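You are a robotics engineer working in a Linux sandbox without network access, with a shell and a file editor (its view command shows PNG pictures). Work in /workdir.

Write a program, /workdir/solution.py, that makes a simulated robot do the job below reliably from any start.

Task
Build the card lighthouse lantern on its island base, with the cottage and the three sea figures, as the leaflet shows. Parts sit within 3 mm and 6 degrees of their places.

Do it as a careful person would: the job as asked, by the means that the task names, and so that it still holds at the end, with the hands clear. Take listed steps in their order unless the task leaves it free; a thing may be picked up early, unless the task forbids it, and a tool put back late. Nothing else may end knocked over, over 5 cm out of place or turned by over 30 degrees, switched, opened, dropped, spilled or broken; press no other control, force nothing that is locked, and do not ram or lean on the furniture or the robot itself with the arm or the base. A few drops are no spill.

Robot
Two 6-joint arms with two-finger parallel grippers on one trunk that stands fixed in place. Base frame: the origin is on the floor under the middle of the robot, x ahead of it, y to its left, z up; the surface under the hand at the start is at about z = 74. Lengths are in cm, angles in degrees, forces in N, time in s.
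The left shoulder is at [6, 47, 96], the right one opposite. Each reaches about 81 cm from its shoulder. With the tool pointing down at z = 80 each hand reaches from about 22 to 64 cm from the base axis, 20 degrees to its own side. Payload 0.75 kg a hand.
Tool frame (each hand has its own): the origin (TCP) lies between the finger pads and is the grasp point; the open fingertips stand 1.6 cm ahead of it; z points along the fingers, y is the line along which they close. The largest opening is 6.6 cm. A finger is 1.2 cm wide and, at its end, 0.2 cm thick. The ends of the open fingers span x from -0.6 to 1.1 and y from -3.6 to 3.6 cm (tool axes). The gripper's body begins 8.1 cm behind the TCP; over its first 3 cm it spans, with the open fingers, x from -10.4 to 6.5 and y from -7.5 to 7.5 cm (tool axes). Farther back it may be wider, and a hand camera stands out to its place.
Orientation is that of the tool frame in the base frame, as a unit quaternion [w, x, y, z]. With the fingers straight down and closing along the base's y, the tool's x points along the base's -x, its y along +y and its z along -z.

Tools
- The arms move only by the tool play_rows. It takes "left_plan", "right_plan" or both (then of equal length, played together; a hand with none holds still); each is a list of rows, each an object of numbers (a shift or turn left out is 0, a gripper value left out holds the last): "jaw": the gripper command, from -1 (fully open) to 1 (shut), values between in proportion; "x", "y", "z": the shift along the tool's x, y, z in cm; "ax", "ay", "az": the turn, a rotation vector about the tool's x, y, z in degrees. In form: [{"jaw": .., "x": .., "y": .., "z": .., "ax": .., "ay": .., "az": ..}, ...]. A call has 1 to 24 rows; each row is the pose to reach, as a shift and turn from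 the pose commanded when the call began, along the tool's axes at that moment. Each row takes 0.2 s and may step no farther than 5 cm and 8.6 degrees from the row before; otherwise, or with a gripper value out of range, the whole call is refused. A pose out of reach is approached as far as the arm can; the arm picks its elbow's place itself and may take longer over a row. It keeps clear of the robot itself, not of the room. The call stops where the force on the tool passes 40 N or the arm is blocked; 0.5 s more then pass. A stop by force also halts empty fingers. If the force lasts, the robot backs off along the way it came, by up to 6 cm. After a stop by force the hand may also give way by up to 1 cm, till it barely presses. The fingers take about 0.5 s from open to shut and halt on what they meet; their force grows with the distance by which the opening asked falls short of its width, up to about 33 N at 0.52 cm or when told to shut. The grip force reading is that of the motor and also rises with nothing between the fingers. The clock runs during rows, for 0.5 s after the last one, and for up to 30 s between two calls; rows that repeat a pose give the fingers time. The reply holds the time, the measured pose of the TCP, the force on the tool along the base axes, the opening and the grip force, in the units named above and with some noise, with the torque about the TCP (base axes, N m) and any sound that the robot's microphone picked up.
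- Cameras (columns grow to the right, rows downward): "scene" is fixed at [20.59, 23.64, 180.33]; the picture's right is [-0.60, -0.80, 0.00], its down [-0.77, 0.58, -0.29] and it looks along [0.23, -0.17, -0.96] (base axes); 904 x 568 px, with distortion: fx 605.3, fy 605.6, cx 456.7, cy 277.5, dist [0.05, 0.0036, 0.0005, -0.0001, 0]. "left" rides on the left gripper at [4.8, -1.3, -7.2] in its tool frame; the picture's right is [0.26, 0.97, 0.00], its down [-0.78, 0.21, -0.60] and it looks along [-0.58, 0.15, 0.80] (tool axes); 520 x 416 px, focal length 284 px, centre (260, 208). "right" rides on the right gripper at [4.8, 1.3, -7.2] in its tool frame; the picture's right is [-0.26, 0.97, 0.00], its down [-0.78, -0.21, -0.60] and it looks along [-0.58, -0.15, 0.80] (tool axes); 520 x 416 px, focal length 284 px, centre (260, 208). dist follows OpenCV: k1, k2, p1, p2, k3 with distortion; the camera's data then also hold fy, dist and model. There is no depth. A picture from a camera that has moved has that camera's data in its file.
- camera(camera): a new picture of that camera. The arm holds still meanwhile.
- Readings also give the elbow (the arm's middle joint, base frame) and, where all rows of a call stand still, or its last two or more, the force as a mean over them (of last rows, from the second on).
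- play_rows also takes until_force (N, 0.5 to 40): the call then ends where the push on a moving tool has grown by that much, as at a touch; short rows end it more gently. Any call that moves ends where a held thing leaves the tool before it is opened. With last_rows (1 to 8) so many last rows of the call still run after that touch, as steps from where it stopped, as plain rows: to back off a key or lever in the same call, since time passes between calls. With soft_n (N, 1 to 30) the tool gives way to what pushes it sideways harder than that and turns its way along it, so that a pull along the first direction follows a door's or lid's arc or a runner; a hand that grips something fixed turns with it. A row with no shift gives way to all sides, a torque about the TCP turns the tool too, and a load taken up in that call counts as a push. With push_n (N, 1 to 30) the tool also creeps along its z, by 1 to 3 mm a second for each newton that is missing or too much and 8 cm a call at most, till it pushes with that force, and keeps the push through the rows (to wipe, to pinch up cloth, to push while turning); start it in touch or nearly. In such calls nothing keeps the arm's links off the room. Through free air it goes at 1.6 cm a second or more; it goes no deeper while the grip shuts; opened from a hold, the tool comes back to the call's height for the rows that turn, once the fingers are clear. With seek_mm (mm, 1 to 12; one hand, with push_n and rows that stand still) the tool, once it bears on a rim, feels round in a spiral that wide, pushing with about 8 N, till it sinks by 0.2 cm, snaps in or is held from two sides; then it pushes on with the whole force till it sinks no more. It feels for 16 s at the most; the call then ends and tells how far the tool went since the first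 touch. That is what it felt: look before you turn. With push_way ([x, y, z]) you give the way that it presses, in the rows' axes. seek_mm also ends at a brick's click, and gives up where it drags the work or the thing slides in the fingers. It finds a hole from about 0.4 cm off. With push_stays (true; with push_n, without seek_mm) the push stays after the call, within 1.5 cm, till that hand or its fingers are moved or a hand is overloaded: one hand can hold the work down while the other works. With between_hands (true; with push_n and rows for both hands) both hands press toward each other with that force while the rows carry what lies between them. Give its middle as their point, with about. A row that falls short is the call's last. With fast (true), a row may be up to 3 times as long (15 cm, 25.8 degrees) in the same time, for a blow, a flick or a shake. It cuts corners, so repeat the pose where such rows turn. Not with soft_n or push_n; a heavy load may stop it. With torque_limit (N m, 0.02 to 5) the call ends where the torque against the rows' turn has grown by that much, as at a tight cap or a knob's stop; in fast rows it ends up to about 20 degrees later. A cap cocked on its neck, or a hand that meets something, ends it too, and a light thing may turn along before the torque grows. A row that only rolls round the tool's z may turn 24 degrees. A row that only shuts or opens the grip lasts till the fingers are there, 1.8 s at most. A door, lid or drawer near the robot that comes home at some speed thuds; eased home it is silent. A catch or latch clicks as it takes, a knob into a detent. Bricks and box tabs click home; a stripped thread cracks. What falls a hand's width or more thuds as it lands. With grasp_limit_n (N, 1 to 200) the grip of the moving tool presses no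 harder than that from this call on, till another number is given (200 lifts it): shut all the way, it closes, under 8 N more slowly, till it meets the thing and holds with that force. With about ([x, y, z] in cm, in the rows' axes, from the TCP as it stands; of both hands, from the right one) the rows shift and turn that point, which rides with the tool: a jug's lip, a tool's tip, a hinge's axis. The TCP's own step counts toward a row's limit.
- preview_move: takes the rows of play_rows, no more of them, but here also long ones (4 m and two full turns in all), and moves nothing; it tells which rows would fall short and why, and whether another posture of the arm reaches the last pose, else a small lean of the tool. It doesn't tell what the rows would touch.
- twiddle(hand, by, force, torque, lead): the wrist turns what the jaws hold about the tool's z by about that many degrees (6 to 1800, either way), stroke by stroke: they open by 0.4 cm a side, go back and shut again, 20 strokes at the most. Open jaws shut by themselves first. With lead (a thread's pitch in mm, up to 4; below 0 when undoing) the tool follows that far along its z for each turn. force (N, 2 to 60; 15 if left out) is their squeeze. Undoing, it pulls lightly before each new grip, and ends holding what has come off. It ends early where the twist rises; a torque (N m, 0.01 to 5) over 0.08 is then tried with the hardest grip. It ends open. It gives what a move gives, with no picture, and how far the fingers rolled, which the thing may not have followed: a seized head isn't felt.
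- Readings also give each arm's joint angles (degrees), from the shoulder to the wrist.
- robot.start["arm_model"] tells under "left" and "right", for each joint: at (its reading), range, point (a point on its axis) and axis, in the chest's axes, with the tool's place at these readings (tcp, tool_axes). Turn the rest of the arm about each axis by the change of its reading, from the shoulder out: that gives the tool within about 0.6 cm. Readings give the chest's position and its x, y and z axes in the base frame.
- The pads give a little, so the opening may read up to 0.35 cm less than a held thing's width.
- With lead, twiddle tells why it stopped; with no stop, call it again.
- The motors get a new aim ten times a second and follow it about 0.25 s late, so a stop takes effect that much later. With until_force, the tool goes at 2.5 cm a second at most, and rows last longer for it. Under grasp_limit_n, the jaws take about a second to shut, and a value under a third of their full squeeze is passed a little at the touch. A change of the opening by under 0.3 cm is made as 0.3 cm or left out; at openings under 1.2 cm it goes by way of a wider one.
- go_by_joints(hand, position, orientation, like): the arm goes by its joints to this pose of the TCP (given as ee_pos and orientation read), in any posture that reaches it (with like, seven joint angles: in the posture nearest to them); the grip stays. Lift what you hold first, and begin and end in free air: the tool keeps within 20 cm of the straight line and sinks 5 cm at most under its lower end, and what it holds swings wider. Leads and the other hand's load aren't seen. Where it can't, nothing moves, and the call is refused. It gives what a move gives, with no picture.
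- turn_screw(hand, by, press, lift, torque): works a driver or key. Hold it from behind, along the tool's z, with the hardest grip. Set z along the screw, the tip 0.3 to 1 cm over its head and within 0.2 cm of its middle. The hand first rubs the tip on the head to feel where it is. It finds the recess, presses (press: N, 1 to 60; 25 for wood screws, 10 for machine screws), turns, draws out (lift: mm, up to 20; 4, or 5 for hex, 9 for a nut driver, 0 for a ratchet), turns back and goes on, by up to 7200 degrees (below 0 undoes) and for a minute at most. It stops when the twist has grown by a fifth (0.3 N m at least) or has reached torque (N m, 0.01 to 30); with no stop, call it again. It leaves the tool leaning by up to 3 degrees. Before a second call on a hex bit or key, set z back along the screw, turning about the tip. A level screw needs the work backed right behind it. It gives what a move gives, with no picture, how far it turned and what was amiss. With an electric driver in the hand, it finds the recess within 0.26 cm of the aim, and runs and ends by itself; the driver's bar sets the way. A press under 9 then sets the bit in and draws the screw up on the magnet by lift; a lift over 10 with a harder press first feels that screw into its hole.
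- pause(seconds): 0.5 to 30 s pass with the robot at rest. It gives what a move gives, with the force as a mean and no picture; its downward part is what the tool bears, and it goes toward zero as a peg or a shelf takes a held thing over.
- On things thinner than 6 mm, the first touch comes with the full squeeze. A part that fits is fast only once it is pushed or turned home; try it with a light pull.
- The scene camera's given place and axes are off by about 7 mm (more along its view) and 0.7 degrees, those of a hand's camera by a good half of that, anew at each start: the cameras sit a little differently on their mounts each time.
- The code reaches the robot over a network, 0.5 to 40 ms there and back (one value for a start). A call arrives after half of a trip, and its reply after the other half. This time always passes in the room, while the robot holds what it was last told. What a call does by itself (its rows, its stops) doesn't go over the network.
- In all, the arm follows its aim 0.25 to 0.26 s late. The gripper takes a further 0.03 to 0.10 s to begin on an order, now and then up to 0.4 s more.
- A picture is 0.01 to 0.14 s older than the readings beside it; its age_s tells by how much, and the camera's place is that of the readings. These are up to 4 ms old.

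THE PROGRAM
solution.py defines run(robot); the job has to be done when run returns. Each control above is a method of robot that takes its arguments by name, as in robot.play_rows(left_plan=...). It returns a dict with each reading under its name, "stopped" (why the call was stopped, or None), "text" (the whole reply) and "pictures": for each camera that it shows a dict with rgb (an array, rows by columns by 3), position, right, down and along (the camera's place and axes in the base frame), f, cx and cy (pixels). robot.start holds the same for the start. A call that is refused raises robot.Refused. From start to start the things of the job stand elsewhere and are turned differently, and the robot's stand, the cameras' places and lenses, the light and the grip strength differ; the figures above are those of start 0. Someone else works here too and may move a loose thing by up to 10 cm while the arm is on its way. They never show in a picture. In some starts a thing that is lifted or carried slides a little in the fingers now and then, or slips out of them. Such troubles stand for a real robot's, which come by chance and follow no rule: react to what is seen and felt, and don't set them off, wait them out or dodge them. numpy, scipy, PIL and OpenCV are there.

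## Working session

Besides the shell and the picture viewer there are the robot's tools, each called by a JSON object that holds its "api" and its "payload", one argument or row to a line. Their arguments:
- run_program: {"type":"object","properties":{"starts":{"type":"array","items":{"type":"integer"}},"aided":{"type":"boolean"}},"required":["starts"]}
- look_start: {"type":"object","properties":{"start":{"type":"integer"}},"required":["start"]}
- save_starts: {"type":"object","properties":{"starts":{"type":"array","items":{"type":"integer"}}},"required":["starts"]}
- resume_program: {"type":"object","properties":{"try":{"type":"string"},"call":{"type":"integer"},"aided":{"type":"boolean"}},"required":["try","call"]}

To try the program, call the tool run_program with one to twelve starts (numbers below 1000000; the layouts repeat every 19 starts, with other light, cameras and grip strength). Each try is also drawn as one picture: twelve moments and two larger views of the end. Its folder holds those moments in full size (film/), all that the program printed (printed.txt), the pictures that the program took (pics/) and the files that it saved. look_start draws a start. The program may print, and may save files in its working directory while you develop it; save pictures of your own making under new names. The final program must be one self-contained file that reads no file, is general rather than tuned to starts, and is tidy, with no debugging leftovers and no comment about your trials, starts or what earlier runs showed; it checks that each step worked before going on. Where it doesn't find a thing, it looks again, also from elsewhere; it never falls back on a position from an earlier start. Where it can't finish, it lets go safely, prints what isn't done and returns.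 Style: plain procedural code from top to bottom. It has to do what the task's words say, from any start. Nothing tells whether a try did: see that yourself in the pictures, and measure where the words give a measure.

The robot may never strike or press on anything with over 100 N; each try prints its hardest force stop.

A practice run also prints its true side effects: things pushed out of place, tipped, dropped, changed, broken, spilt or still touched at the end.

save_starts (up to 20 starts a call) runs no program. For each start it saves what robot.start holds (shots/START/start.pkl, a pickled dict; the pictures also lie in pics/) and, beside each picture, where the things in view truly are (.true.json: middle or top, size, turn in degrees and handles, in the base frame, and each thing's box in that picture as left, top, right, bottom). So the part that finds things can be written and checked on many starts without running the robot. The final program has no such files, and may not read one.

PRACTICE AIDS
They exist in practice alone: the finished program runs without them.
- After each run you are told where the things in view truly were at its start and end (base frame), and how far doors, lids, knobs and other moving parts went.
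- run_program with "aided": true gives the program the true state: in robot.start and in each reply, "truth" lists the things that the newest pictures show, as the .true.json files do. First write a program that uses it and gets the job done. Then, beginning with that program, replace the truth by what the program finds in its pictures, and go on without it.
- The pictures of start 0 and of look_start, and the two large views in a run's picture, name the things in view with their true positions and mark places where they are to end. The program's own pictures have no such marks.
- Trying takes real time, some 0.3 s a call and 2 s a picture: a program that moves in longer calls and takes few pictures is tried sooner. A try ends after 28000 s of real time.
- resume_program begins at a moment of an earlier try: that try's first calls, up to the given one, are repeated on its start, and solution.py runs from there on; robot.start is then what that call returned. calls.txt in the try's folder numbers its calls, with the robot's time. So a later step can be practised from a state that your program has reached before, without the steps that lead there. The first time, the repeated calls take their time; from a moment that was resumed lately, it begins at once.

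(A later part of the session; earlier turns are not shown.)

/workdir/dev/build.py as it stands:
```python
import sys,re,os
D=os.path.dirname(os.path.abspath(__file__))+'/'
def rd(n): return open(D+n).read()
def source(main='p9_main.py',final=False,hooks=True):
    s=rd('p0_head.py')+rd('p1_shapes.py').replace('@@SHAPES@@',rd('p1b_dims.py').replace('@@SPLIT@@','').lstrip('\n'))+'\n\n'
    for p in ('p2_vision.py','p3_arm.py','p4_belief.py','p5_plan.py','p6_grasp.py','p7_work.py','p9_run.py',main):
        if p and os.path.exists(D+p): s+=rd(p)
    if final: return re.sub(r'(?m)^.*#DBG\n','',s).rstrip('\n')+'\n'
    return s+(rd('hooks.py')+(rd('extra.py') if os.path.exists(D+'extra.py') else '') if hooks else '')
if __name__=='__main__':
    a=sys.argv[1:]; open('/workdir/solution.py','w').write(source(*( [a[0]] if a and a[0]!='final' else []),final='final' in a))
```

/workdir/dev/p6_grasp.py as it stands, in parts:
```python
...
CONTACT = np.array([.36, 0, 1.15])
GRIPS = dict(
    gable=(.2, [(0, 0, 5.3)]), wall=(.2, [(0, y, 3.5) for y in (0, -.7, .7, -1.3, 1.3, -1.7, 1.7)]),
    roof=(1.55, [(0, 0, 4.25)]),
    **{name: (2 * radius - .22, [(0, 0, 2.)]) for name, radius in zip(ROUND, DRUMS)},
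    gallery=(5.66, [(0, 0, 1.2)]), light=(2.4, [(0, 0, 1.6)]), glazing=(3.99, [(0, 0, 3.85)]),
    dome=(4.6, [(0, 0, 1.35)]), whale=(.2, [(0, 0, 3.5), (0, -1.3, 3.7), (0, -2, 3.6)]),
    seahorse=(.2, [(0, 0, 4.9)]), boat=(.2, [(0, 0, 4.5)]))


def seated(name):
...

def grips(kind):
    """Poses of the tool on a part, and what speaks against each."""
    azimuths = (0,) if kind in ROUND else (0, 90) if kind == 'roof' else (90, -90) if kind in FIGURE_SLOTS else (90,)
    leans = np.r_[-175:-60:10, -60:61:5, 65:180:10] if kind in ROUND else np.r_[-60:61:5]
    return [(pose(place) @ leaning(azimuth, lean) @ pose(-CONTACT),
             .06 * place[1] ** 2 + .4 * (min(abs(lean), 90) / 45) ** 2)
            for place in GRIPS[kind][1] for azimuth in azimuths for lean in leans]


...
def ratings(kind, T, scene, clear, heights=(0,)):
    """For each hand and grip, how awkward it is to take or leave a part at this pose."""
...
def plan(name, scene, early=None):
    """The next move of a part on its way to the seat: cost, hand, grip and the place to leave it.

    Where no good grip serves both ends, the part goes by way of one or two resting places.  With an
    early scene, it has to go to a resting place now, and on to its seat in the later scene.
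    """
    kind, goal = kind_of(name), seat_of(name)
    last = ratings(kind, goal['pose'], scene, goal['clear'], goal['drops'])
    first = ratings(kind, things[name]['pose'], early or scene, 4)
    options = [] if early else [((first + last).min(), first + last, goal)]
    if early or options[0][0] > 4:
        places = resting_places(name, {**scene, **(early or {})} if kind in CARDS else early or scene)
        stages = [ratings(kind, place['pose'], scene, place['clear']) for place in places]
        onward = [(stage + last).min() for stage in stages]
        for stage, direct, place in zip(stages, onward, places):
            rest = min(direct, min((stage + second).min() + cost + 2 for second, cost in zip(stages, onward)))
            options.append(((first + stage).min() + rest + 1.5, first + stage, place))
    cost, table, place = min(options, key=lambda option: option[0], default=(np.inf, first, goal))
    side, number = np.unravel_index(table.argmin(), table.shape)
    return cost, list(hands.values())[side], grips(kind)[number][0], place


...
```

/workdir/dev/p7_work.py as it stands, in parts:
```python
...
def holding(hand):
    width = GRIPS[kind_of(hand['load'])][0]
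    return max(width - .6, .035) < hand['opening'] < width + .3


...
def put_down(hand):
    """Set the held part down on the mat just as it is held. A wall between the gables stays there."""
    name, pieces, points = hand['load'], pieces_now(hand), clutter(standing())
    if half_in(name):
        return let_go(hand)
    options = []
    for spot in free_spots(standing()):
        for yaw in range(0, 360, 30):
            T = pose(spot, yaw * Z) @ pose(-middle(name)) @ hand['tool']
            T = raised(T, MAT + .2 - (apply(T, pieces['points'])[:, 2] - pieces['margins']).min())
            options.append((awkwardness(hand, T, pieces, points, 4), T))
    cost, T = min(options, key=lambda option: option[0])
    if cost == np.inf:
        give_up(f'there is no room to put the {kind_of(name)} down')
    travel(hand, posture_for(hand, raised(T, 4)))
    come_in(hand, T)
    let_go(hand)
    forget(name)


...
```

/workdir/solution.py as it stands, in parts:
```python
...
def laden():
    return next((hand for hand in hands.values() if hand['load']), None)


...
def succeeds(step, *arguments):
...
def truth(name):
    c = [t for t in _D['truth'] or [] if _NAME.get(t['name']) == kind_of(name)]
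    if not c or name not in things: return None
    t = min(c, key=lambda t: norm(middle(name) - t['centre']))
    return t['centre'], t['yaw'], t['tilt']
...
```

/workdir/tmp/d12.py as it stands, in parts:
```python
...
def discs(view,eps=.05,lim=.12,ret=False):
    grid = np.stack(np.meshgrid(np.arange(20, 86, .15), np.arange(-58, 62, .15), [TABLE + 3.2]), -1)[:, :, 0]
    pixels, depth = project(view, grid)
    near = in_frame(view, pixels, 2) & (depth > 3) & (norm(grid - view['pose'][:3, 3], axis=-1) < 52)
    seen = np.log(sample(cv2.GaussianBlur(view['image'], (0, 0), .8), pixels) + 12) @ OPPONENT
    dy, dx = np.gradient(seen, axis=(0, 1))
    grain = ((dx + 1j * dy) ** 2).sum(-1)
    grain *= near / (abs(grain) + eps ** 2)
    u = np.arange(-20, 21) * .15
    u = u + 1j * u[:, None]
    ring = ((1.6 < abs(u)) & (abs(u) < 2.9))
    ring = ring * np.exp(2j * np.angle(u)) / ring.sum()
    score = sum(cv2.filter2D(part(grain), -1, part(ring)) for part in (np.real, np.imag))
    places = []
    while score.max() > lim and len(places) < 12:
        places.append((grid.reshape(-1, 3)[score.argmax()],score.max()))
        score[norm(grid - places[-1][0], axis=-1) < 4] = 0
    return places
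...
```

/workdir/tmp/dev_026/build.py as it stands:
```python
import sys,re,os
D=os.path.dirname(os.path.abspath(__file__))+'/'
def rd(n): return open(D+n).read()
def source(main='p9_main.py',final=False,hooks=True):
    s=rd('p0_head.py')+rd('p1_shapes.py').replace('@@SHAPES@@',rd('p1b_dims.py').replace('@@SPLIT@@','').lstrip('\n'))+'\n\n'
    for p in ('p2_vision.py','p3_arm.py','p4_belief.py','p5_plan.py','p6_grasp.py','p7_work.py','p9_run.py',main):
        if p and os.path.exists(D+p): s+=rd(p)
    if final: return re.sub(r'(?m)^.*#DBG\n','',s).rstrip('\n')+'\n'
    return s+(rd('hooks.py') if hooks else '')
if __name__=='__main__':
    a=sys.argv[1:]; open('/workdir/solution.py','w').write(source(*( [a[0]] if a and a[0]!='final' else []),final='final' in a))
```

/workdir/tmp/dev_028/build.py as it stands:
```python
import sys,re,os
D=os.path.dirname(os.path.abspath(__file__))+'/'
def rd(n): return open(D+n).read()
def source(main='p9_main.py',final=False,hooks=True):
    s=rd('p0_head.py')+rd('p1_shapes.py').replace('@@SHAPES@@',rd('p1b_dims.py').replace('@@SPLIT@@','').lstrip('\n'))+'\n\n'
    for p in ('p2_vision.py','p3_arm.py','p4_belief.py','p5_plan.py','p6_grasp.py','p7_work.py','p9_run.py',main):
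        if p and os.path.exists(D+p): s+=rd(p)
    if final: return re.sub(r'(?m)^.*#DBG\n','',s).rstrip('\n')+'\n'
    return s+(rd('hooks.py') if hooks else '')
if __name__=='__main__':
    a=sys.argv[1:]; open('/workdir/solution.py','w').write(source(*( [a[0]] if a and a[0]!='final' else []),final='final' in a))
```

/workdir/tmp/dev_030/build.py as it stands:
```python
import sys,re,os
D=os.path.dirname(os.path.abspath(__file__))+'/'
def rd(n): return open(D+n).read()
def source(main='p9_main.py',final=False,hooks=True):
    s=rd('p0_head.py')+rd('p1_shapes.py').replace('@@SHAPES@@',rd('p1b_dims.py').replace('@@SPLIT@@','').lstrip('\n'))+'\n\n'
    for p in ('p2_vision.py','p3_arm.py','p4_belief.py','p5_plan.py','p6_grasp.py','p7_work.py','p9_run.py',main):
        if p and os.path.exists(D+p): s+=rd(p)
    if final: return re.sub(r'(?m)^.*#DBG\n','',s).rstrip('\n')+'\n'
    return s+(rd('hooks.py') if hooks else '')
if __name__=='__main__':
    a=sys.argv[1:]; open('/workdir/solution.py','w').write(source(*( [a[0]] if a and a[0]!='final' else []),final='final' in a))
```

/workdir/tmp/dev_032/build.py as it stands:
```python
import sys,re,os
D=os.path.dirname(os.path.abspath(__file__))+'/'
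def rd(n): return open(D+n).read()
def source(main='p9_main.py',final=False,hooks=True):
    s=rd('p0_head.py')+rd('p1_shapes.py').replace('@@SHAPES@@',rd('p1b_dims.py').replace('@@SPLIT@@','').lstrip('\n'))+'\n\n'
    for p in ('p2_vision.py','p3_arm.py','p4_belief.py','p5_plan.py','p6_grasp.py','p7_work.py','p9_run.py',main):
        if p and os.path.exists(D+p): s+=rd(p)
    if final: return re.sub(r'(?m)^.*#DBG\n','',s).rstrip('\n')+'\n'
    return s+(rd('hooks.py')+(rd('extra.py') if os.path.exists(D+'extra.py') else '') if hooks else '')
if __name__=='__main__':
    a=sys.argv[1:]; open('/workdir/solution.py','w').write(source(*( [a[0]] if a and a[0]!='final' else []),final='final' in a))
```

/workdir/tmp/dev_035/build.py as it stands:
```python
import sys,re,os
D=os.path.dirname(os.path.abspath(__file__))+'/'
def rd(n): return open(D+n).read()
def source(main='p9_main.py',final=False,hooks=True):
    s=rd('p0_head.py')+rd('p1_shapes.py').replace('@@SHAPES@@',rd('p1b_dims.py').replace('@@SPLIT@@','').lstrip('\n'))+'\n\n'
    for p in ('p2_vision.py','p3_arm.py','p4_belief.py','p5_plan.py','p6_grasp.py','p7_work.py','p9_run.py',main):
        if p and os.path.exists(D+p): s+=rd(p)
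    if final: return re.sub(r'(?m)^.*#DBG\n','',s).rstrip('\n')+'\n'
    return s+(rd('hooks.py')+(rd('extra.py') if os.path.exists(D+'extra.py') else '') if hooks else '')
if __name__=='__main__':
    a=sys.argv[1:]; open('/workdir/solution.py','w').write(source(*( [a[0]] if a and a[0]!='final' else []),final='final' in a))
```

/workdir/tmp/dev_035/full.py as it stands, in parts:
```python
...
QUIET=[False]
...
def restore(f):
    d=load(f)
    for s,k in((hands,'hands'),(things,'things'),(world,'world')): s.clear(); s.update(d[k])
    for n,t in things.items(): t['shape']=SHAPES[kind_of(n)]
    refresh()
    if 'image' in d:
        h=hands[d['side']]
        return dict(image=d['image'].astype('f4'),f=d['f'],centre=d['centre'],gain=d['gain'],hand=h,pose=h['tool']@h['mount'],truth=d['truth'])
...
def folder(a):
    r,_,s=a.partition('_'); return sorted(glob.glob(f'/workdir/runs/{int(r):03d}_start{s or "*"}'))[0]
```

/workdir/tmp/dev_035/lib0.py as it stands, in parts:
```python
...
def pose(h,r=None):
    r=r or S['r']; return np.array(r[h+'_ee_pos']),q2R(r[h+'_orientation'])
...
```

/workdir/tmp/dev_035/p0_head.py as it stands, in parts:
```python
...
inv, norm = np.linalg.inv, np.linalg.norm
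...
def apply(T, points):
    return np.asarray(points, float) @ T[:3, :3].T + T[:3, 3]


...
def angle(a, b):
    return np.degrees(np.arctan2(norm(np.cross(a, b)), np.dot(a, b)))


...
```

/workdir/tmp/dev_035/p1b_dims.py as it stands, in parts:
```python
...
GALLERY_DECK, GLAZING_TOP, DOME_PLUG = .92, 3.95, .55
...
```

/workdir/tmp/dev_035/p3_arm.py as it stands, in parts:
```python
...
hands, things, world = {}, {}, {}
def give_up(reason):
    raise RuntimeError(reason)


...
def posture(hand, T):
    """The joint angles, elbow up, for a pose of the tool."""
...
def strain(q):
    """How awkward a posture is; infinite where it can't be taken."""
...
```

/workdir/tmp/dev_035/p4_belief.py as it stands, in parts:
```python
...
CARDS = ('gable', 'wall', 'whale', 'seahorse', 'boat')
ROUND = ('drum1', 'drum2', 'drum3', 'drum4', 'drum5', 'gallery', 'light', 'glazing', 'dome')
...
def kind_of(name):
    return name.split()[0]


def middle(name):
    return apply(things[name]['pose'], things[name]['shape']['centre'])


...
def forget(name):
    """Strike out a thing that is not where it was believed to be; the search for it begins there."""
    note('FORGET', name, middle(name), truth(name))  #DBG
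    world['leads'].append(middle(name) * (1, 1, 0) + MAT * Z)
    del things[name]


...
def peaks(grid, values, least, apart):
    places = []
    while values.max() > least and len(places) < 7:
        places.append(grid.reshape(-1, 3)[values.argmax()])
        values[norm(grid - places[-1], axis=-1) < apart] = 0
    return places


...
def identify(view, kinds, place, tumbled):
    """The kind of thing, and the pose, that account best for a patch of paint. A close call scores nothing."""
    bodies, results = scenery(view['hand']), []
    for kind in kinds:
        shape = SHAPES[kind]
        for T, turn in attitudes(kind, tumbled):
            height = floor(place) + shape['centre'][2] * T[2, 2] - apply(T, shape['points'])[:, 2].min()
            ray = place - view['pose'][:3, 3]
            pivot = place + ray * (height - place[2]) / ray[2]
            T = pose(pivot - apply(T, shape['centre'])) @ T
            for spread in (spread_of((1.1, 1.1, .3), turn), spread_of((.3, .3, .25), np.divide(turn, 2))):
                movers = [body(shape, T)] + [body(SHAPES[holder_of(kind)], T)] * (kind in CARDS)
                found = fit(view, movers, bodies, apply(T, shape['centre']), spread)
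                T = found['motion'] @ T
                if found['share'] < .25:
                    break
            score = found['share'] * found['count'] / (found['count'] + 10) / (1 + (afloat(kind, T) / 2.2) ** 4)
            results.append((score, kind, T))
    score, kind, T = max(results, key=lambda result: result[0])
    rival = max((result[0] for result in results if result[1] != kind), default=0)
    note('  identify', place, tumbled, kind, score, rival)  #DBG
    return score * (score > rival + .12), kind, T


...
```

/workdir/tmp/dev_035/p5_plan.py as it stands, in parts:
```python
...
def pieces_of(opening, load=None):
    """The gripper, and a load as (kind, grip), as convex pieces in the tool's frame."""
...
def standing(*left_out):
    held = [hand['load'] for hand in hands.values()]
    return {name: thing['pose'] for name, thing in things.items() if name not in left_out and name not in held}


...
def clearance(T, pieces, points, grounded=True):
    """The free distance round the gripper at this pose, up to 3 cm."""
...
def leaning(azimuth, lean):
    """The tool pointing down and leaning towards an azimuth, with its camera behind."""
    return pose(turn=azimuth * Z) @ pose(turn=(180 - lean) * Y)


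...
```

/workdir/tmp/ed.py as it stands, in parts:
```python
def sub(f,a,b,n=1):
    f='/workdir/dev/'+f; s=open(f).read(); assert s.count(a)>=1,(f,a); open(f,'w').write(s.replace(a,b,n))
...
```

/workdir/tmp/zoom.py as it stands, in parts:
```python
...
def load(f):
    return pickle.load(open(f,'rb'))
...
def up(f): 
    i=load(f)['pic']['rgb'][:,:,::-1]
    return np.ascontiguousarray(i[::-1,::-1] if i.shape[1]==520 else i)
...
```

```bash
cd /workdir/dev; cat > ../tmp/e51.py <<'E'
from ed import *
sub('p4_belief.py', "len(places) < 7:", "len(places) < 12:")
sub('p4_belief.py', """    score, kind, T = max(results, key=lambda result: result[0])
""", """    score, kind, T = max(results, key=lambda result: result[0])
    if kind == 'glazing' and T[2, 2] < 0:
        T = T @ pose(GLAZING_TOP * Z, 180 * Y)
""")
sub('p4_belief.py', '''    """The kind of thing, and the pose, that account best for a patch of paint. A close call scores nothing."""
''', '''    """The kind of thing, and the pose, that account best for a patch of paint. A close call scores nothing.

    The glazing is the same either way up.
    """
''')
sub('p6_grasp.py', '''def grips(kind):
    """Poses of the tool on a part, and what speaks against each."""
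''', '''def pinches(kind):
    """Grips with the very fingertips, short of a round part's middle. They serve only to fetch it from afar."""
    width, (place, *_) = GRIPS[kind]
    return [(pose(np.subtract(place, (.55 + share * width / 2, 0, 0))) @ leaning(0, lean) @ pose(-CONTACT),
             PINCH + 25 * share) for share in (0, .15, .3, .45, .6) for lean in (50, 54) if kind in ROUND]


def grips(kind):
    """Poses of the tool on a part, and what speaks against each."""
''')
sub('p6_grasp.py', """            for place in GRIPS[kind][1] for azimuth in azimuths for lean in leans]
""", """            for place in GRIPS[kind][1] for azimuth in azimuths for lean in leans] + pinches(kind)
""")
sub('p6_grasp.py', """    seahorse=(.2, [(0, 0, 4.9)]), boat=(.2, [(0, 0, 4.5)]))
""", """    seahorse=(.2, [(0, 0, 4.9)]), boat=(.2, [(0, 0, 4.5)]))
PINCH = 3
""")
sub('p6_grasp.py', """    first = ratings(kind, things[name]['pose'], early or scene, 4)
""", """    last[:, [cost >= PINCH for _, cost in grips(kind)]] = np.inf
    first = ratings(kind, things[name]['pose'], early or scene, 4)
""")
sub('p7_work.py', """    width = GRIPS[kind_of(hand['load'])][0]
    return max(width - .6, .035) < hand['opening'] < width + .3
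""", '''    """Whether the opening suits the load, which is narrower where it is gripped short of its middle."""
    width, short = GRIPS[kind_of(hand['load'])][0], norm(apply(inv(hand['grip']), CONTACT)[:2])
    return max(width - .6 - .3 * short ** 2, .035) < hand['opening'] < width + .3
''')
sub('p9_run.py', """    if cost == np.inf:
        give_up(f'the {kind_of(name)} cannot be reached')
""", """    if cost == np.inf:
        if kind_of(name) not in CARDS:
            forget(name)
        give_up(f'the {kind_of(name)} cannot be reached')
""")
E
PYTHONPATH=../tmp python ../tmp/e51.py; grep -n "cannot be reached" -B6 p9_run.py | head -20; cd ..; cat > tmp/far.py <<'E'
import sys; sys.path.insert(0,'/workdir/dev')
from full import *
QUIET[0]=True
fs=sorted(glob.glob(folder('37_214')+'/s0[0-9][0-9].pk'))
restore(fs[14])
for n in list(things):
    if n not in ('island','drum3','glazing','light','drum5'): del things[n]
P={n:things[n]['pose'].copy() for n in ('drum3','glazing','light','drum5')}
for n in ('drum3','glazing'):
  for az in (-19.8,):
    for D in (72,73.5,74,74.5,75,75.5,76,76.5,77):
        for m in P: things[m]['pose']=P[m]
        things['glazing']['pose']=pose((40,40,74)); things['drum3']['pose']=pose((50,40,74))
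        things[n]['pose']=pose((6+D*np.cos(np.radians(az)),47+D*np.sin(np.radians(az)),74))
        t=time.time(); c,h,g,pl=plan(n,standing(n))
        print(n,D,f'{c:.1f}',h['side'],apply(g,CONTACT),f'{angle(g[:3,2],-Z):.0f}',pl['final'],f'{time.time()-t:.0f}s')
print(hands['left']['error'][:12])
E
OMP_NUM_THREADS=1 python tmp/far.py
```

```text
40-    """Take a part and put it in its seat, or in a resting place on its way there."""
41-    cost, hand, grip, place = plan(name, scene, early)
42-    note('PLAN', name, cost, hand['side'], angle(-Z, grip[:3, 2]), place['final'], place['pose'][:3, 3])  #DBG
43-    if cost == np.inf:
44-        if kind_of(name) not in CARDS:
45-            forget(name)
46:        give_up(f'the {kind_of(name)} cannot be reached')
drum3 72 3.7 left [0. 0. 2.] 55 True 0s
drum3 73.5 17.0 left [-1.3  0.   2. ] 54 False 2s
drum3 74 23.8 left [-2.04  0.    2.  ] 54 False 1s
drum3 74.5 inf left [0. 0. 2.] 175 True 1s
drum3 75 inf left [0. 0. 2.] 175 True 1s
drum3 75.5 inf left [0. 0. 2.] 175 True 2s
drum3 76 inf left [0. 0. 2.] 175 True 2s
drum3 76.5 inf left [0. 0. 2.] 175 True 2s
drum3 77 inf left [0. 0. 2.] 175 True 2s
glazing 72 1.5 left [0.   0.   3.85] 45 True 0s
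glazing 73.5 6.0 left [0.   0.   3.85] 60 True 2s
glazing 74 16.5 left [-1.15  0.    3.85] 54 False 1s
glazing 74.5 23.9 left [-1.75  0.    3.85] 54 False 1s
glazing 75 inf left [0.   0.   3.85] 175 True 1s
glazing 75.5 inf left [0.   0.   3.85] 175 True 1s
glazing 76 inf left [0.   0.   3.85] 175 True 1s
glazing 76.5 inf left [0.   0.   3.85] 175 True 2s
glazing 77 inf left [0.   0.   3.85] 175 True 2s
[ 0.11  0.02  0.11 -0.44  1.22  0.02  0.04  0.04  0.03  0.02  0.05 -0.  ]
```

```bash
cd /workdir; cat > tmp/far2.py <<'E'
import sys; sys.path.insert(0,'/workdir/dev')
from full import *
QUIET[0]=True
fs=sorted(glob.glob(folder('37_214')+'/s0[0-9][0-9].pk'))
restore(fs[14]); h=hands['left']; print(h['shoulder'])
for D in (72,73,74,74.5,75):
    for lean in (45,50,54,58,62,66):
        T=pose((h['shoulder'][0]+D,47,76))@leaning(0,lean)@pose(-CONTACT)
        q=posture(h,T); print(D,lean,q[1:5],f"{strain(q):.1f} {clearance(T,pieces_of(6.2),np.zeros((0,3))):.1f}",end=' | ')
        if lean in (54,66): print()
E
OMP_NUM_THREADS=1 python tmp/far2.py; python - <<'E'
import pickle,glob
d=pickle.load(open(sorted(glob.glob('/workdir/shots/*/start.pkl'))[0],'rb'))
m=d['arm_model']['left']; print({k:m[k] for k in ('at','range','point')})
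E
```

```text
[ 5.99 46.99 96.  ]
72 45 [65.44 47.86 -0.02 21.71] 1.2 1.3 | 72 50 [63.78 54.16 -0.04 12.06] 2.4 1.3 | 72 54 [63.14 58.04 -0.1   4.82] inf 1.3 | 
72 58 [  62.99   61.11 -179.76    2.1 ] inf 0.6 | 72 62 [  63.27   63.47 -179.94    8.73] inf -0.1 | 72 66 [  63.92   65.18 -179.96   15.1 ] inf -0.8 | 
73 45 [68.61 41.29 -0.02 25.11] 3.2 1.3 | 73 50 [66.38 48.69 -0.03 14.93] 2.2 1.3 | 73 54 [65.47 53.07 -0.06  7.46] inf 1.3 | 
73 58 [65.12 56.48 -1.26  0.4 ] inf 0.6 | 73 62 [  65.26   59.07 -179.92    6.32] inf -0.1 | 73 66 [  65.8    60.94 -179.96   12.74] inf -0.8 | 
74 45 [72.7  32.86 -0.01 29.45] inf 1.3 | 74 50 [69.43 42.3  -0.02 18.26] 4.9 1.3 | 74 54 [68.12 47.46 -0.04 10.43] 5.1 1.3 | 
74 58 [67.51 51.34 -0.16  3.15] inf 0.6 | 74 62 [  67.46   54.24 -179.86    3.7 ] inf -0.1 | 74 66 [  67.87   56.33 -179.95   10.2 ] inf -0.8 | 
74.5 45 [75.53 27.06 -0.01 32.41] inf 1.3 | 74.5 50 [71.23 38.58 -0.02 20.2 ] inf 1.3 | 74.5 54 [69.61 44.31 -0.04 12.08] inf 1.3 | 
74.5 58 [68.83 48.51 -0.11  4.65] inf 0.6 | 74.5 62 [  68.67   51.63 -179.77    2.29] inf -0.1 | 74.5 66 [  69.     53.85 -179.94    8.85] inf -0.8 | 
75 45 [80.42 17.1  -0.01 37.47] inf 1.3 | 75 50 [73.31 34.26 -0.02 22.43] inf 1.3 | 75 54 [71.27 40.83 -0.03 13.9 ] inf 1.3 | 
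75 58 [70.27 45.47 -0.08  6.26] inf 0.6 | 75 62 [  69.96   48.84 -179.36    0.8 ] inf -0.1 | 75 66 [  70.2    51.22 -179.93    7.42] inf -0.8 | 
{'at': [52.0, 17.25, 0.0, 71.74, -0.01, 91.83, 51.88], 'range': [[-175.0, 175.0], [-104.0, 70.0], [0.0, 0.0], [2.0, 178.0], [-175.0, 175.0], [-105.0, 126.0], [-175.0, 175.0]], 'point': [[6.0, 47.0, -4.8], [6.0, 47.0, 0.0], [6.0, 47.0, 0.0], [14.98, 35.51, 26.88], [27.29, 19.75, 27.24], [33.45, 11.87, 27.42], [33.36, 11.99, 16.94]]}
```

```bash
cd /workdir; sed -n '/^def floor/,/^def afloat/p' dev/p4_belief.py; cat > tmp/far.py <<'E'
import sys; sys.path.insert(0,'/workdir/dev')
from full import *
QUIET[0]=True
fs=sorted(glob.glob(folder('37_214')+'/s0[0-9][0-9].pk'))
restore(fs[14])
for n in list(things):
    if n not in ('island','drum3'): del things[n]
n='drum3'
for az in (-19.8,-17,-14,-5):
    for D in (72,73.5,74,74.5,75,75.5,76,76.5):
        things[n]['pose']=pose((6+D*np.cos(np.radians(az)),47+D*np.sin(np.radians(az)),74))
        c,h,g,pl=plan(n,standing(n))
        print(f'{az} {D}: {c:.1f} {apply(g,CONTACT)[0]:.1f} {angle(g[:3,2],-Z):.0f}',end=' | ')
    print()
print(things['island']['pose'][:3,3])
E
OMP_NUM_THREADS=1 python tmp/far.py; python - <<'E'
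import cv2,glob
fs=sorted(glob.glob('/workdir/runs/036_start218/pics/*_left.png'))
print(fs[-3:])
a=[cv2.imread(f)[::-1,::-1] for f in fs[-2:]]
import numpy as np
cv2.imwrite('/workdir/tmp/a.png',np.hstack(a))
E
grep -E "truly|drum3" runs/034_start159/log.txt | tail -3 | cut -c1-160
```

```text
def floor(points):
    """The height of the table, the mat or the island at these points."""
    if 'island' not in things:
        return np.full(np.shape(points)[:-1], MAT)
    x, y, _ = np.moveaxis(apply(inv(things['island']['pose']), points), -1, 0)
    on_mat = (MAT_EDGES[0] < x) & (x < MAT_EDGES[1]) & (MAT_EDGES[2] < y) & (y < MAT_EDGES[3])
    return np.where(on_mat, MAT, TABLE) + DECK * ((abs(x) < ISLAND[0]) & (abs(y) < ISLAND[1]))


def ground(points):
    """The height that a hand has to keep above: that of the floor, the leaning leaflet or the robot's beam."""
    height = np.where(np.asarray(points)[..., 0] < BEAM['front'], BEAM['top'], floor(points))
    if 'island' not in things:
        return height
    x, y, _ = np.moveaxis(apply(inv(things['island']['pose']), points), -1, 0)
    slope = np.clip((x - LEAFLET['x']) / LEAFLET['dx'], 0, 1) * (LEAFLET['z1'] - LEAFLET['z0'])
    return height + slope * ((LEAFLET['y0'] < y) & (y < LEAFLET['y1']))


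def afloat(kind, T):
-19.8 72: 3.7 0.0 55 | -19.8 73.5: 17.0 -1.3 54 | -19.8 74: 23.8 -2.0 54 | -19.8 74.5: inf 0.0 175 | -19.8 75: inf 0.0 175 | -19.8 75.5: inf 0.0 175 | -19.8 76: inf 0.0 175 | -19.8 76.5: inf 0.0 175 | 
-17 72: 2.1 0.0 45 | -17 73.5: 4.2 0.0 50 | -17 74: 6.6 0.0 55 | -17 74.5: 11.8 -0.6 54 | -17 75: 15.5 -0.9 54 | -17 75.5: 21.5 -1.7 54 | -17 76: 26.8 -2.0 54 | -17 76.5: inf 0.0 175 | 
-14 72: 2.1 0.0 45 | -14 73.5: 4.2 0.0 50 | -14 74: 6.2 0.0 50 | -14 74.5: 10.0 -0.6 50 | -14 75: 12.7 -0.6 54 | -14 75.5: 19.6 -1.3 54 | -14 76: 23.6 -1.7 54 | -14 76.5: 27.7 -2.0 54 | 
-5 72: 2.1 0.0 45 | -5 73.5: 4.3 0.0 50 | -5 74: 6.2 0.0 55 | -5 74.5: 9.9 -0.6 54 | -5 75: 14.3 -0.9 54 | -5 75.5: 18.8 -1.3 54 | -5 76: 23.0 -1.7 54 | -5 76.5: inf 0.0 175 | 
[52.03 -1.93 74.91]
['/workdir/runs/036_start218/pics/440_left.png', '/workdir/runs/036_start218/pics/444_left.png', '/workdir/runs/036_start218/pics/446_left.png']
375|515|755 TROUBLE the drum3 cannot be reached
375|515|759 PLAN drum3 inf left 175.00 True [54.28 3.71 81.67]
375|515|759 TROUBLE the drum3 cannot be reached
```

View /workdir/tmp/a.png

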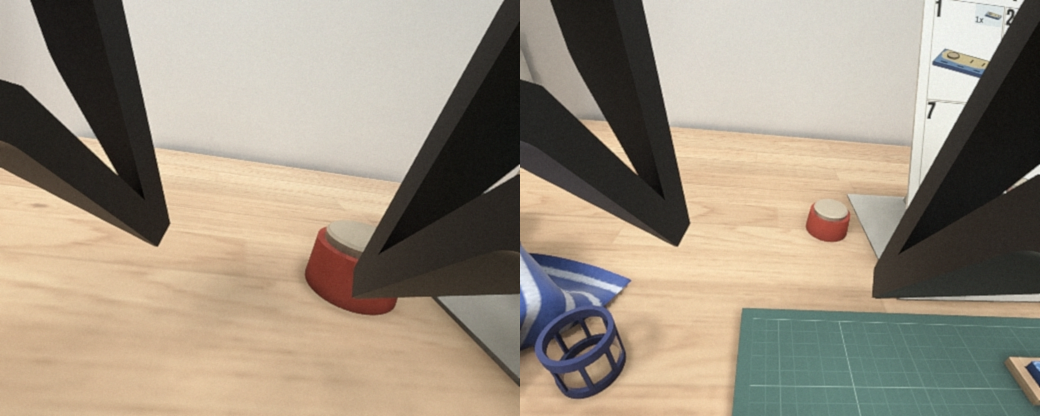

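```bash
cd /workdir; python dev/build.py; python tmp/undef.py; grep -E "FORGET|FOUND drum3|identify.*drum3 0\.[6-9]" runs/034_start159/log.txt | tail -4 | cut -c1-160
```

```text
unused _os
16|47|105 FOUND drum3 [73.44 25.09 75.53] [-0.34 0.03 -0.14] 0.77 ([73.2, 26.1, 75.6], 7.0, 0)
238|336|501 FORGET roof [40.26 -4.26 85.30] ([40.7, -4.1, 77.4], 68.0, 0)
375|515|727 FORGET drum3 [73.23 25.11 75.59] ([79.2, 26.6, 75.6], 7.0, 0)
375|515|729   identify [76.75 26.25 76.70] False drum3 0.87 0.48
```

{"api": "run_program", "payload": {
  "starts": [159,218],
  "aided": true
}}

```text
start 159: the program ran to its end; ended at 1185 s after 902 calls; force stops 0; side effects: none; picture: runs/038_start159/film.png
truly, at the start (base frame, cm): widest tower drum middle [56.8, 21.8, 76.5], turned 64.0 degrees; wide tower drum middle [44.5, 27.0, 76.5], turned -90.0 degrees; medium tower drum middle [73.2, 26.1, 75.6], turned 7.0 degrees; narrow tower drum middle [42.0, 17.2, 76.5], turned -62.0 degrees; narrowest tower drum middle [38.6, 36.6, 75.6], turned -7.0 degrees; tower gallery middle [34.4, 25.9, 75.9], turned 74.0 degrees; battery tea light middle [48.0, 34.4, 75.5], turned 76.0 degrees; lantern glazing middle [55.6, 41.5, 76.0], turned -143.0 degrees; lantern dome middle [30.9, 10.9, 76.4], turned 72.0 degrees; cottage gable middle [60.5, -21.0, 78.5], turned -90.0 degrees; cottage gable middle [60.5, -30.5, 78.5], turned -90.0 degrees; cottage wall middle [53.0, -20.4, 76.9], turned -90.0 degrees; cottage wall middle [53.0, -30.4, 76.9], turned -90.0 degrees; cottage roof middle [36.4, -2.9, 77.4], turned 61.0 degrees; whale figure middle [45.0, -21.2, 77.2], turned -90.0 degrees; seahorse figure middle [45.0, -30.5, 78.1], turned -90.0 degrees
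truly, at the end (base frame, cm): widest tower drum middle [54.8, 4.3, 78.1], turned -8.0 degrees; wide tower drum middle [54.8, 4.3, 80.7], turned 120.0 degrees; medium tower drum middle [54.8, 4.3, 83.3], turned 22.0 degrees; narrow tower drum middle [54.8, 4.3, 85.9], turned 163.0 degrees; narrowest tower drum middle [54.8, 4.4, 88.5], turned 130.0 degrees; tower gallery middle [54.8, 4.3, 90.5], turned -101.0 degrees; battery tea light middle [54.9, 4.3, 92.0], turned -73.0 degrees; lantern glazing middle [54.9, 4.3, 92.5], turned 109.0 degrees; lantern dome middle [54.8, 4.3, 95.8], turned -157.0 degrees; cottage gable middle [55.0, -9.9, 79.1], turned 179.0 degrees; cottage gable middle [55.0, -4.4, 79.1], turned 179.0 degrees; cottage wall middle [53.0, -7.1, 78.5], turned -90.0 degrees; cottage wall middle [56.9, -7.2, 78.5], turned 90.0 degrees; cottage roof middle [55.0, -7.1, 82.6], turned 90.0 degrees; whale figure middle [47.9, 5.5, 77.8], turned -90.0 degrees; seahorse figure middle [48.0, -1.9, 78.7], turned -90.0 degrees
Setback: the glazing is not where it was put
Lighthouse, cottage and figures are in place.

start 218: the program ran to its end; ended at 1128 s after 848 calls; force stops 0; side effects: none; picture: runs/038_start218/film.png
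truly, at the start (base frame, cm): widest tower drum middle [60.3, 27.8, 76.5], turned -145.0 degrees; wide tower drum middle [38.2, 36.4, 75.6], turned -21.0 degrees; medium tower drum middle [71.2, 27.9, 75.6], turned 71.0 degrees; narrow tower drum middle [34.3, 12.5, 76.5], turned -54.0 degrees; narrowest tower drum middle [35.7, 2.6, 76.5], turned -159.0 degrees; tower gallery middle [31.6, 25.7, 75.8], turned -17.0 degrees; battery tea light middle [62.7, -8.4, 76.4], turned -10.0 degrees; lantern glazing middle [59.4, 40.8, 76.0], turned -16.0 degrees; lantern dome middle [49.2, 36.5, 75.9], turned 1.0 degrees; cottage gable middle [60.5, -21.0, 78.5], turned -90.0 degrees; cottage gable middle [60.5, -30.5, 78.5], turned -90.0 degrees; cottage wall middle [53.0, -20.4, 76.9], turned -90.0 degrees; cottage wall middle [53.0, -30.4, 76.9], turned -90.0 degrees; cottage roof middle [33.6, -9.1, 77.4], turned 43.0 degrees; whale figure middle [45.0, -21.1, 77.2], turned -90.0 degrees; seahorse figure middle [45.0, -30.5, 78.1], turned -90.0 degrees
truly, at the end (base frame, cm): widest tower drum middle [54.7, 4.2, 78.1], turned 127.0 degrees; wide tower drum middle [54.6, 4.2, 80.7], turned 129.0 degrees; medium tower drum middle [54.6, 4.2, 83.3], turned 41.0 degrees; narrow tower drum middle [54.7, 4.2, 85.9], turned -175.0 degrees; narrowest tower drum middle [54.7, 4.2, 88.5], turned 139.0 degrees; tower gallery middle [54.7, 4.2, 90.5], turned 147.0 degrees; battery tea light middle [54.7, 4.2, 92.0], turned -25.0 degrees; lantern glazing middle [54.7, 4.1, 92.5], turned -126.0 degrees; lantern dome middle [54.7, 4.1, 95.8], turned -138.0 degrees; cottage gable middle [54.9, -10.0, 79.1], turned 180.0 degrees; cottage gable middle [54.9, -4.5, 79.1], turned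 -180.0 degrees; cottage wall middle [52.8, -7.3, 78.5], turned -90.0 degrees; cottage wall middle [56.8, -7.2, 78.5], turned 90.0 degrees; cottage roof middle [54.9, -7.2, 82.6], turned 90.0 degrees; whale figure middle [47.9, 5.4, 77.8], turned -89.0 degrees; seahorse figure middle [47.9, -2.0, 78.7], turned -91.0 degrees
Setback: the roof is not where it was
Setback: the drum3 is not where it was
Lighthouse, cottage and figures are in place.
```

```bash
cd /workdir; for r in 159 218; do echo == $r; grep -E "FORGET|TROUBLE|PLAN drum3|gripped drum3|grasp miss.*75.6|PLAN glazing|left glazing (True|False|None)" runs/038_start$r/log.txt | cut -c1-170; done
```

```text
== 159
328|491|604 PLAN drum3 1.17 left 40.00 True [54.20 3.75 81.68]
340|509|615   grasp miss [0.00 -0.06 0.01 0.01 0.41 -0.60] ([73.2, 26.1, 75.6], 7.0, 0)
341|512|618   gripped drum3 4.82
439|637|780   grasp miss [0.10 -0.03 0.07 -0.02 0.14 -0.24] ([38.6, 36.6, 75.6], -7.0, 0)
554|782|1002 PLAN glazing 0.41 left 35.00 True [54.33 3.67 90.39]
636|868|1256   left glazing True [0.00 0.25 0.46] 10.90 0.67 ([54.8, 3.6, 92.8], 91.0, 11)
638|871|1258   left glazing True [0.01 0.25 0.48] 10.92 0.67 ([54.8, 3.6, 92.8], 91.0, 11)
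641|876|1262   left glazing True [0.00 0.26 0.48] 10.92 0.66 ([54.8, 3.6, 92.8], 91.0, 11)
641|876|1262 TROUBLE the glazing is not where it was put
641|876|1262 PLAN glazing 0.60 left 45.00 True [54.36 3.77 90.38]
695|935|1383   left glazing True [0.09 0.04 0.08] 0.25 0.87 ([54.8, 4.2, 92.5], 107.0, 0)
== 218
242|379|468 FORGET roof [33.45 -7.84 77.63] ([33.6, -9.1, 77.4], 43.0, 0)
242|379|477 TROUBLE the roof is not where it was
339|514|619   grasp miss [0.02 -0.01 -0.06 0.57 -0.38 -0.34] ([38.2, 36.4, 75.6], -21.0, 0)
371|550|673 PLAN drum3 0.52 left 35.00 True [55.12 5.27 81.66]
378|562|681 FORGET drum3 [71.22 29.17 75.51] ([69.8, 34.8, 75.6], 71.0, 0)
378|562|682 TROUBLE the drum3 is not where it was
380|566|689 PLAN drum3 0.36 left 30.00 True [55.12 5.27 81.66]
391|583|700   grasp miss [0.00 0.01 -0.10 -0.30 -0.75 0.40] ([69.8, 34.8, 75.6], 71.0, 0)
392|586|702   gripped drum3 4.80
587|824|1057 PLAN glazing 0.43 left 35.00 True [55.17 5.37 90.37]
647|887|1213   left glazing True [-0.12 -0.01 0.09] 0.09 1.00 ([54.9, 4.1, 92.5], -125.0, 0)
```

```bash
cd /workdir; cat > dev/extra.py <<'E'


def build():
    global pinches
    far = sorted((n for n in ROUND), key=lambda n: -norm(middle(n)[:2] - hands['left']['shoulder'][:2]))
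    real, all_pinches = ratings, pinches
    for name, keep_from in zip(far[:2], (6, 8)):
        globals()['pinches'] = lambda kind: all_pinches(kind)[keep_from:keep_from + 2]
        def forced(kind, T, scene, clear, heights=(0,)):
            r = real(kind, T, scene, clear, heights)
            if T is things[name]['pose']:
                r[:, :-2] = np.inf
            return r
        globals()['ratings'] = forced
        print('forced pinch', name, truth(name))
        ok = succeeds(move, name, standing(name))
        print(' result', ok, truth(name), laden() and laden()['load'])
        if not ok:
            succeeds(recover)
            if laden(): succeeds(put_down, laden())
    globals()['ratings'] = real
E
python dev/build.py; tail -5 dev/build.py >/dev/null; grep -n "^def build\|^def run\|^_run" solution.py; sed -n '/PLAN glazing/,/TROUBLE/p' runs/038_start159/log.txt | grep -E "seen|lining|dipped|stir|lowered|plumb|in glazing|TEXT" | head -24 | cut -c1-150
```

```text
2151:def build():
2168:def run(robot):
2214:_run = run
2215:def run(robot):
2223:def build():
575|812|1027   seen glazing [0.20 -0.13 -1.23] [-2.28 -2.01 -0.40] ([54.7, 4.1, 97.1], 84.0, 1)
583|822|1037   seen glazing [-0.04 -0.04 0.14] [-0.16 0.11 0.22] ([54.9, 4.1, 95.7], 84.0, 2)
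583|822|1037   lining glazing [-0.09 0.01 0.00] -0.65
584|824|1039   lining glazing [0.11 -0.01 0.00] -0.03
585|824|1039   lining glazing [0.02 -0.16 0.00] 0.18
586|825|1040   lining glazing [0.03 0.01 0.00] 0.10
586|825|1040   lining glazing [0.03 0.01 0.00] -0.70
587|826|1041   lining glazing [-0.05 -0.06 0.00] -0.34
588|827|1041   lining glazing [0.03 0.03 0.00] -0.06
588|827|1041   lining glazing [0.03 0.03 0.00] -0.86
589|828|1042   lining glazing [0.01 -0.10 0.00] 0.01
590|828|1043   lining glazing [0.04 -0.09 0.00] 0.20
591|829|1044   lining glazing [0.04 0.07 0.00] 0.08
593|831|1046   dipped glazing [-0.11 -0.08 -0.42]
594|832|1053     stir 0 [-0.18 0.00 -0.40]
595|833|1057     stir 1 [-0.30 -0.01 -0.42]
596|833|1061     stir 2 [-0.18 -0.22 -0.28]
597|834|1065     stir 3 [-0.01 -0.23 -0.24]
598|835|1069     stir 4 [0.44 0.26 -0.26]
599|836|1073     stir 5 [0.40 0.47 -0.35]
600|836|1077     stir 6 [-0.24 0.36 -0.42]
601|837|1079     stir 7 [-0.68 -0.27 -0.35]
602|838|1085     stir 8 [-0.34 -0.50 -0.13]
603|839|1090   lowered glazing [-0.09 -0.00 -0.48]
```

{"api": "run_program", "payload": {
  "starts": [200,212],
  "aided": true
}}

```text
start 200: the program ran to its end; ended at 141 s after 78 calls; force stops 0; side effects: none; picture: runs/039_start200/film.png
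truly, at the start (base frame, cm): widest tower drum middle [47.6, 38.7, 75.6], turned -106.0 degrees; wide tower drum middle [42.1, 27.5, 76.5], turned -166.0 degrees; medium tower drum middle [64.0, 37.7, 75.6], turned 1.0 degrees; narrow tower drum middle [55.1, 27.2, 76.5], turned 174.0 degrees; narrowest tower drum middle [76.3, 25.4, 75.6], turned -20.0 degrees; tower gallery middle [32.4, 30.3, 75.7], turned -68.0 degrees; battery tea light middle [29.6, 9.3, 75.5], turned 81.0 degrees; lantern glazing middle [58.0, 15.1, 76.9], turned -110.0 degrees; lantern dome middle [39.0, 8.8, 76.8], turned 115.0 degrees; cottage gable middle [60.5, -21.0, 78.5], turned -90.0 degrees; cottage gable middle [60.5, -30.5, 78.5], turned -90.0 degrees; cottage wall middle [53.0, -20.4, 76.9], turned -90.0 degrees; cottage wall middle [53.0, -30.4, 76.9], turned -90.0 degrees; cottage roof middle [35.2, -1.1, 77.4], turned -141.0 degrees; whale figure middle [45.0, -21.2, 77.2], turned -90.0 degrees; seahorse figure middle [45.0, -30.5, 78.1], turned -90.0 degrees
truly, at the end (base frame, cm): widest tower drum middle [47.6, 38.7, 75.6], turned -106.0 degrees; wide tower drum middle [42.1, 27.5, 76.5], turned -166.0 degrees; medium tower drum middle [64.0, 37.7, 75.6], turned 1.0 degrees; narrow tower drum middle [55.1, 27.2, 76.5], turned 174.0 degrees; narrowest tower drum middle [36.4, 17.9, 76.5], turned 42.0 degrees; tower gallery middle [32.3, 30.3, 75.7], turned -68.0 degrees; battery tea light middle [29.6, 9.3, 75.5], turned 81.0 degrees; lantern glazing middle [59.3, 16.0, 76.9], turned -119.0 degrees; lantern dome middle [39.0, 8.8, 76.8], turned 115.0 degrees; cottage gable middle [60.5, -21.0, 78.5], turned -90.0 degrees; cottage gable middle [60.5, -30.5, 78.5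], turned -90.0 degrees; cottage wall middle [53.0, -20.4, 76.9], turned -90.0 degrees; cottage wall middle [53.0, -30.4, 76.9], turned -90.0 degrees; cottage roof middle [35.2, -1.1, 77.4], turned -141.0 degrees; whale figure middle [45.0, -21.2, 77.2], turned -90.0 degrees; seahorse figure middle [45.0, -30.5, 78.1], turned -90.0 degrees
forced pinch drum5 ([76.3, 25.4, 75.6], -20.0, 0)
 result True ([36.4, 17.9, 76.5], 42.0, 0) None
forced pinch glazing ([58.0, 15.1, 76.9], -110.0, 0)
Setback: the glazing was not gripped
 result False ([59.3, 16.0, 76.9], -119.0, 0) None
Not done: gable a, gable b, wall a, wall b, roof, drum1, drum2, drum3, drum4, drum5, gallery, light, glazing, dome, whale, seahorse, boat

start 212: the program ran to its end; ended at 158 s after 89 calls; force stops 0; side effects: none; picture: runs/039_start212/film.png
truly, at the start (base frame, cm): widest tower drum middle [59.5, 15.3, 76.5], turned -71.0 degrees; wide tower drum middle [38.8, 6.5, 76.5], turned -9.0 degrees; medium tower drum middle [57.8, 27.8, 76.5], turned 10.0 degrees; narrow tower drum middle [70.4, 35.2, 75.6], turned 1.0 degrees; narrowest tower drum middle [43.9, 18.9, 76.5], turned -151.0 degrees; tower gallery middle [35.1, 27.4, 75.9], turned 89.0 degrees; battery tea light middle [30.4, -12.3, 75.9], turned 14.0 degrees; lantern glazing middle [73.8, 25.6, 76.0], turned -162.0 degrees; lantern dome middle [44.7, 32.4, 76.3], turned 151.0 degrees; cottage gable middle [60.5, -21.0, 78.5], turned -90.0 degrees; cottage gable middle [60.5, -30.5, 78.5], turned -90.0 degrees; cottage wall middle [53.0, -20.4, 76.9], turned -90.0 degrees; cottage wall middle [53.0, -30.4, 76.9], turned -90.0 degrees; cottage roof middle [37.5, -4.0, 77.4], turned -90.0 degrees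; whale figure middle [45.0, -21.2, 77.2], turned -90.0 degrees; seahorse figure middle [45.0, -30.5, 78.1], turned -90.0 degrees
truly, at the end (base frame, cm): widest tower drum middle [59.5, 15.3, 76.5], turned -72.0 degrees; wide tower drum middle [38.8, 6.5, 76.5], turned -9.0 degrees; medium tower drum middle [57.8, 27.8, 76.5], turned 10.0 degrees; narrow tower drum middle [71.2, 34.6, 75.6], turned -4.0 degrees; narrowest tower drum middle [43.9, 18.9, 76.5], turned -151.0 degrees; tower gallery middle [35.1, 27.4, 75.9], turned 89.0 degrees; battery tea light middle [30.4, -12.3, 75.9], turned 15.0 degrees; lantern glazing middle [36.5, 15.9, 76.9], turned -60.0 degrees; lantern dome middle [44.7, 32.4, 76.3], turned 151.0 degrees; cottage gable middle [60.5, -21.0, 78.5], turned -90.0 degrees; cottage gable middle [60.5, -30.5, 78.5], turned -90.0 degrees; cottage wall middle [53.0, -20.4, 76.9], turned -90.0 degrees; cottage wall middle [53.0, -30.4, 76.9], turned -90.0 degrees; cottage roof middle [37.5, -4.0, 77.4], turned -90.0 degrees; whale figure middle [45.0, -21.2, 77.2], turned -90.0 degrees; seahorse figure middle [45.0, -30.5, 78.1], turned -90.0 degrees
forced pinch glazing ([73.8, 25.6, 76.0], -162.0, 0)
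 result True ([36.5, 15.9, 76.9], -60.0, 0) None
forced pinch drum4 ([70.4, 35.2, 75.6], 1.0, 0)
Setback: the drum4 was not gripped
 result False ([71.2, 34.6, 75.6], -4.0, 0) None
Not done: gable a, gable b, wall a, wall b, roof, drum1, drum2, drum3, drum4, drum5, gallery, light, glazing, dome, whale, seahorse, boat
```

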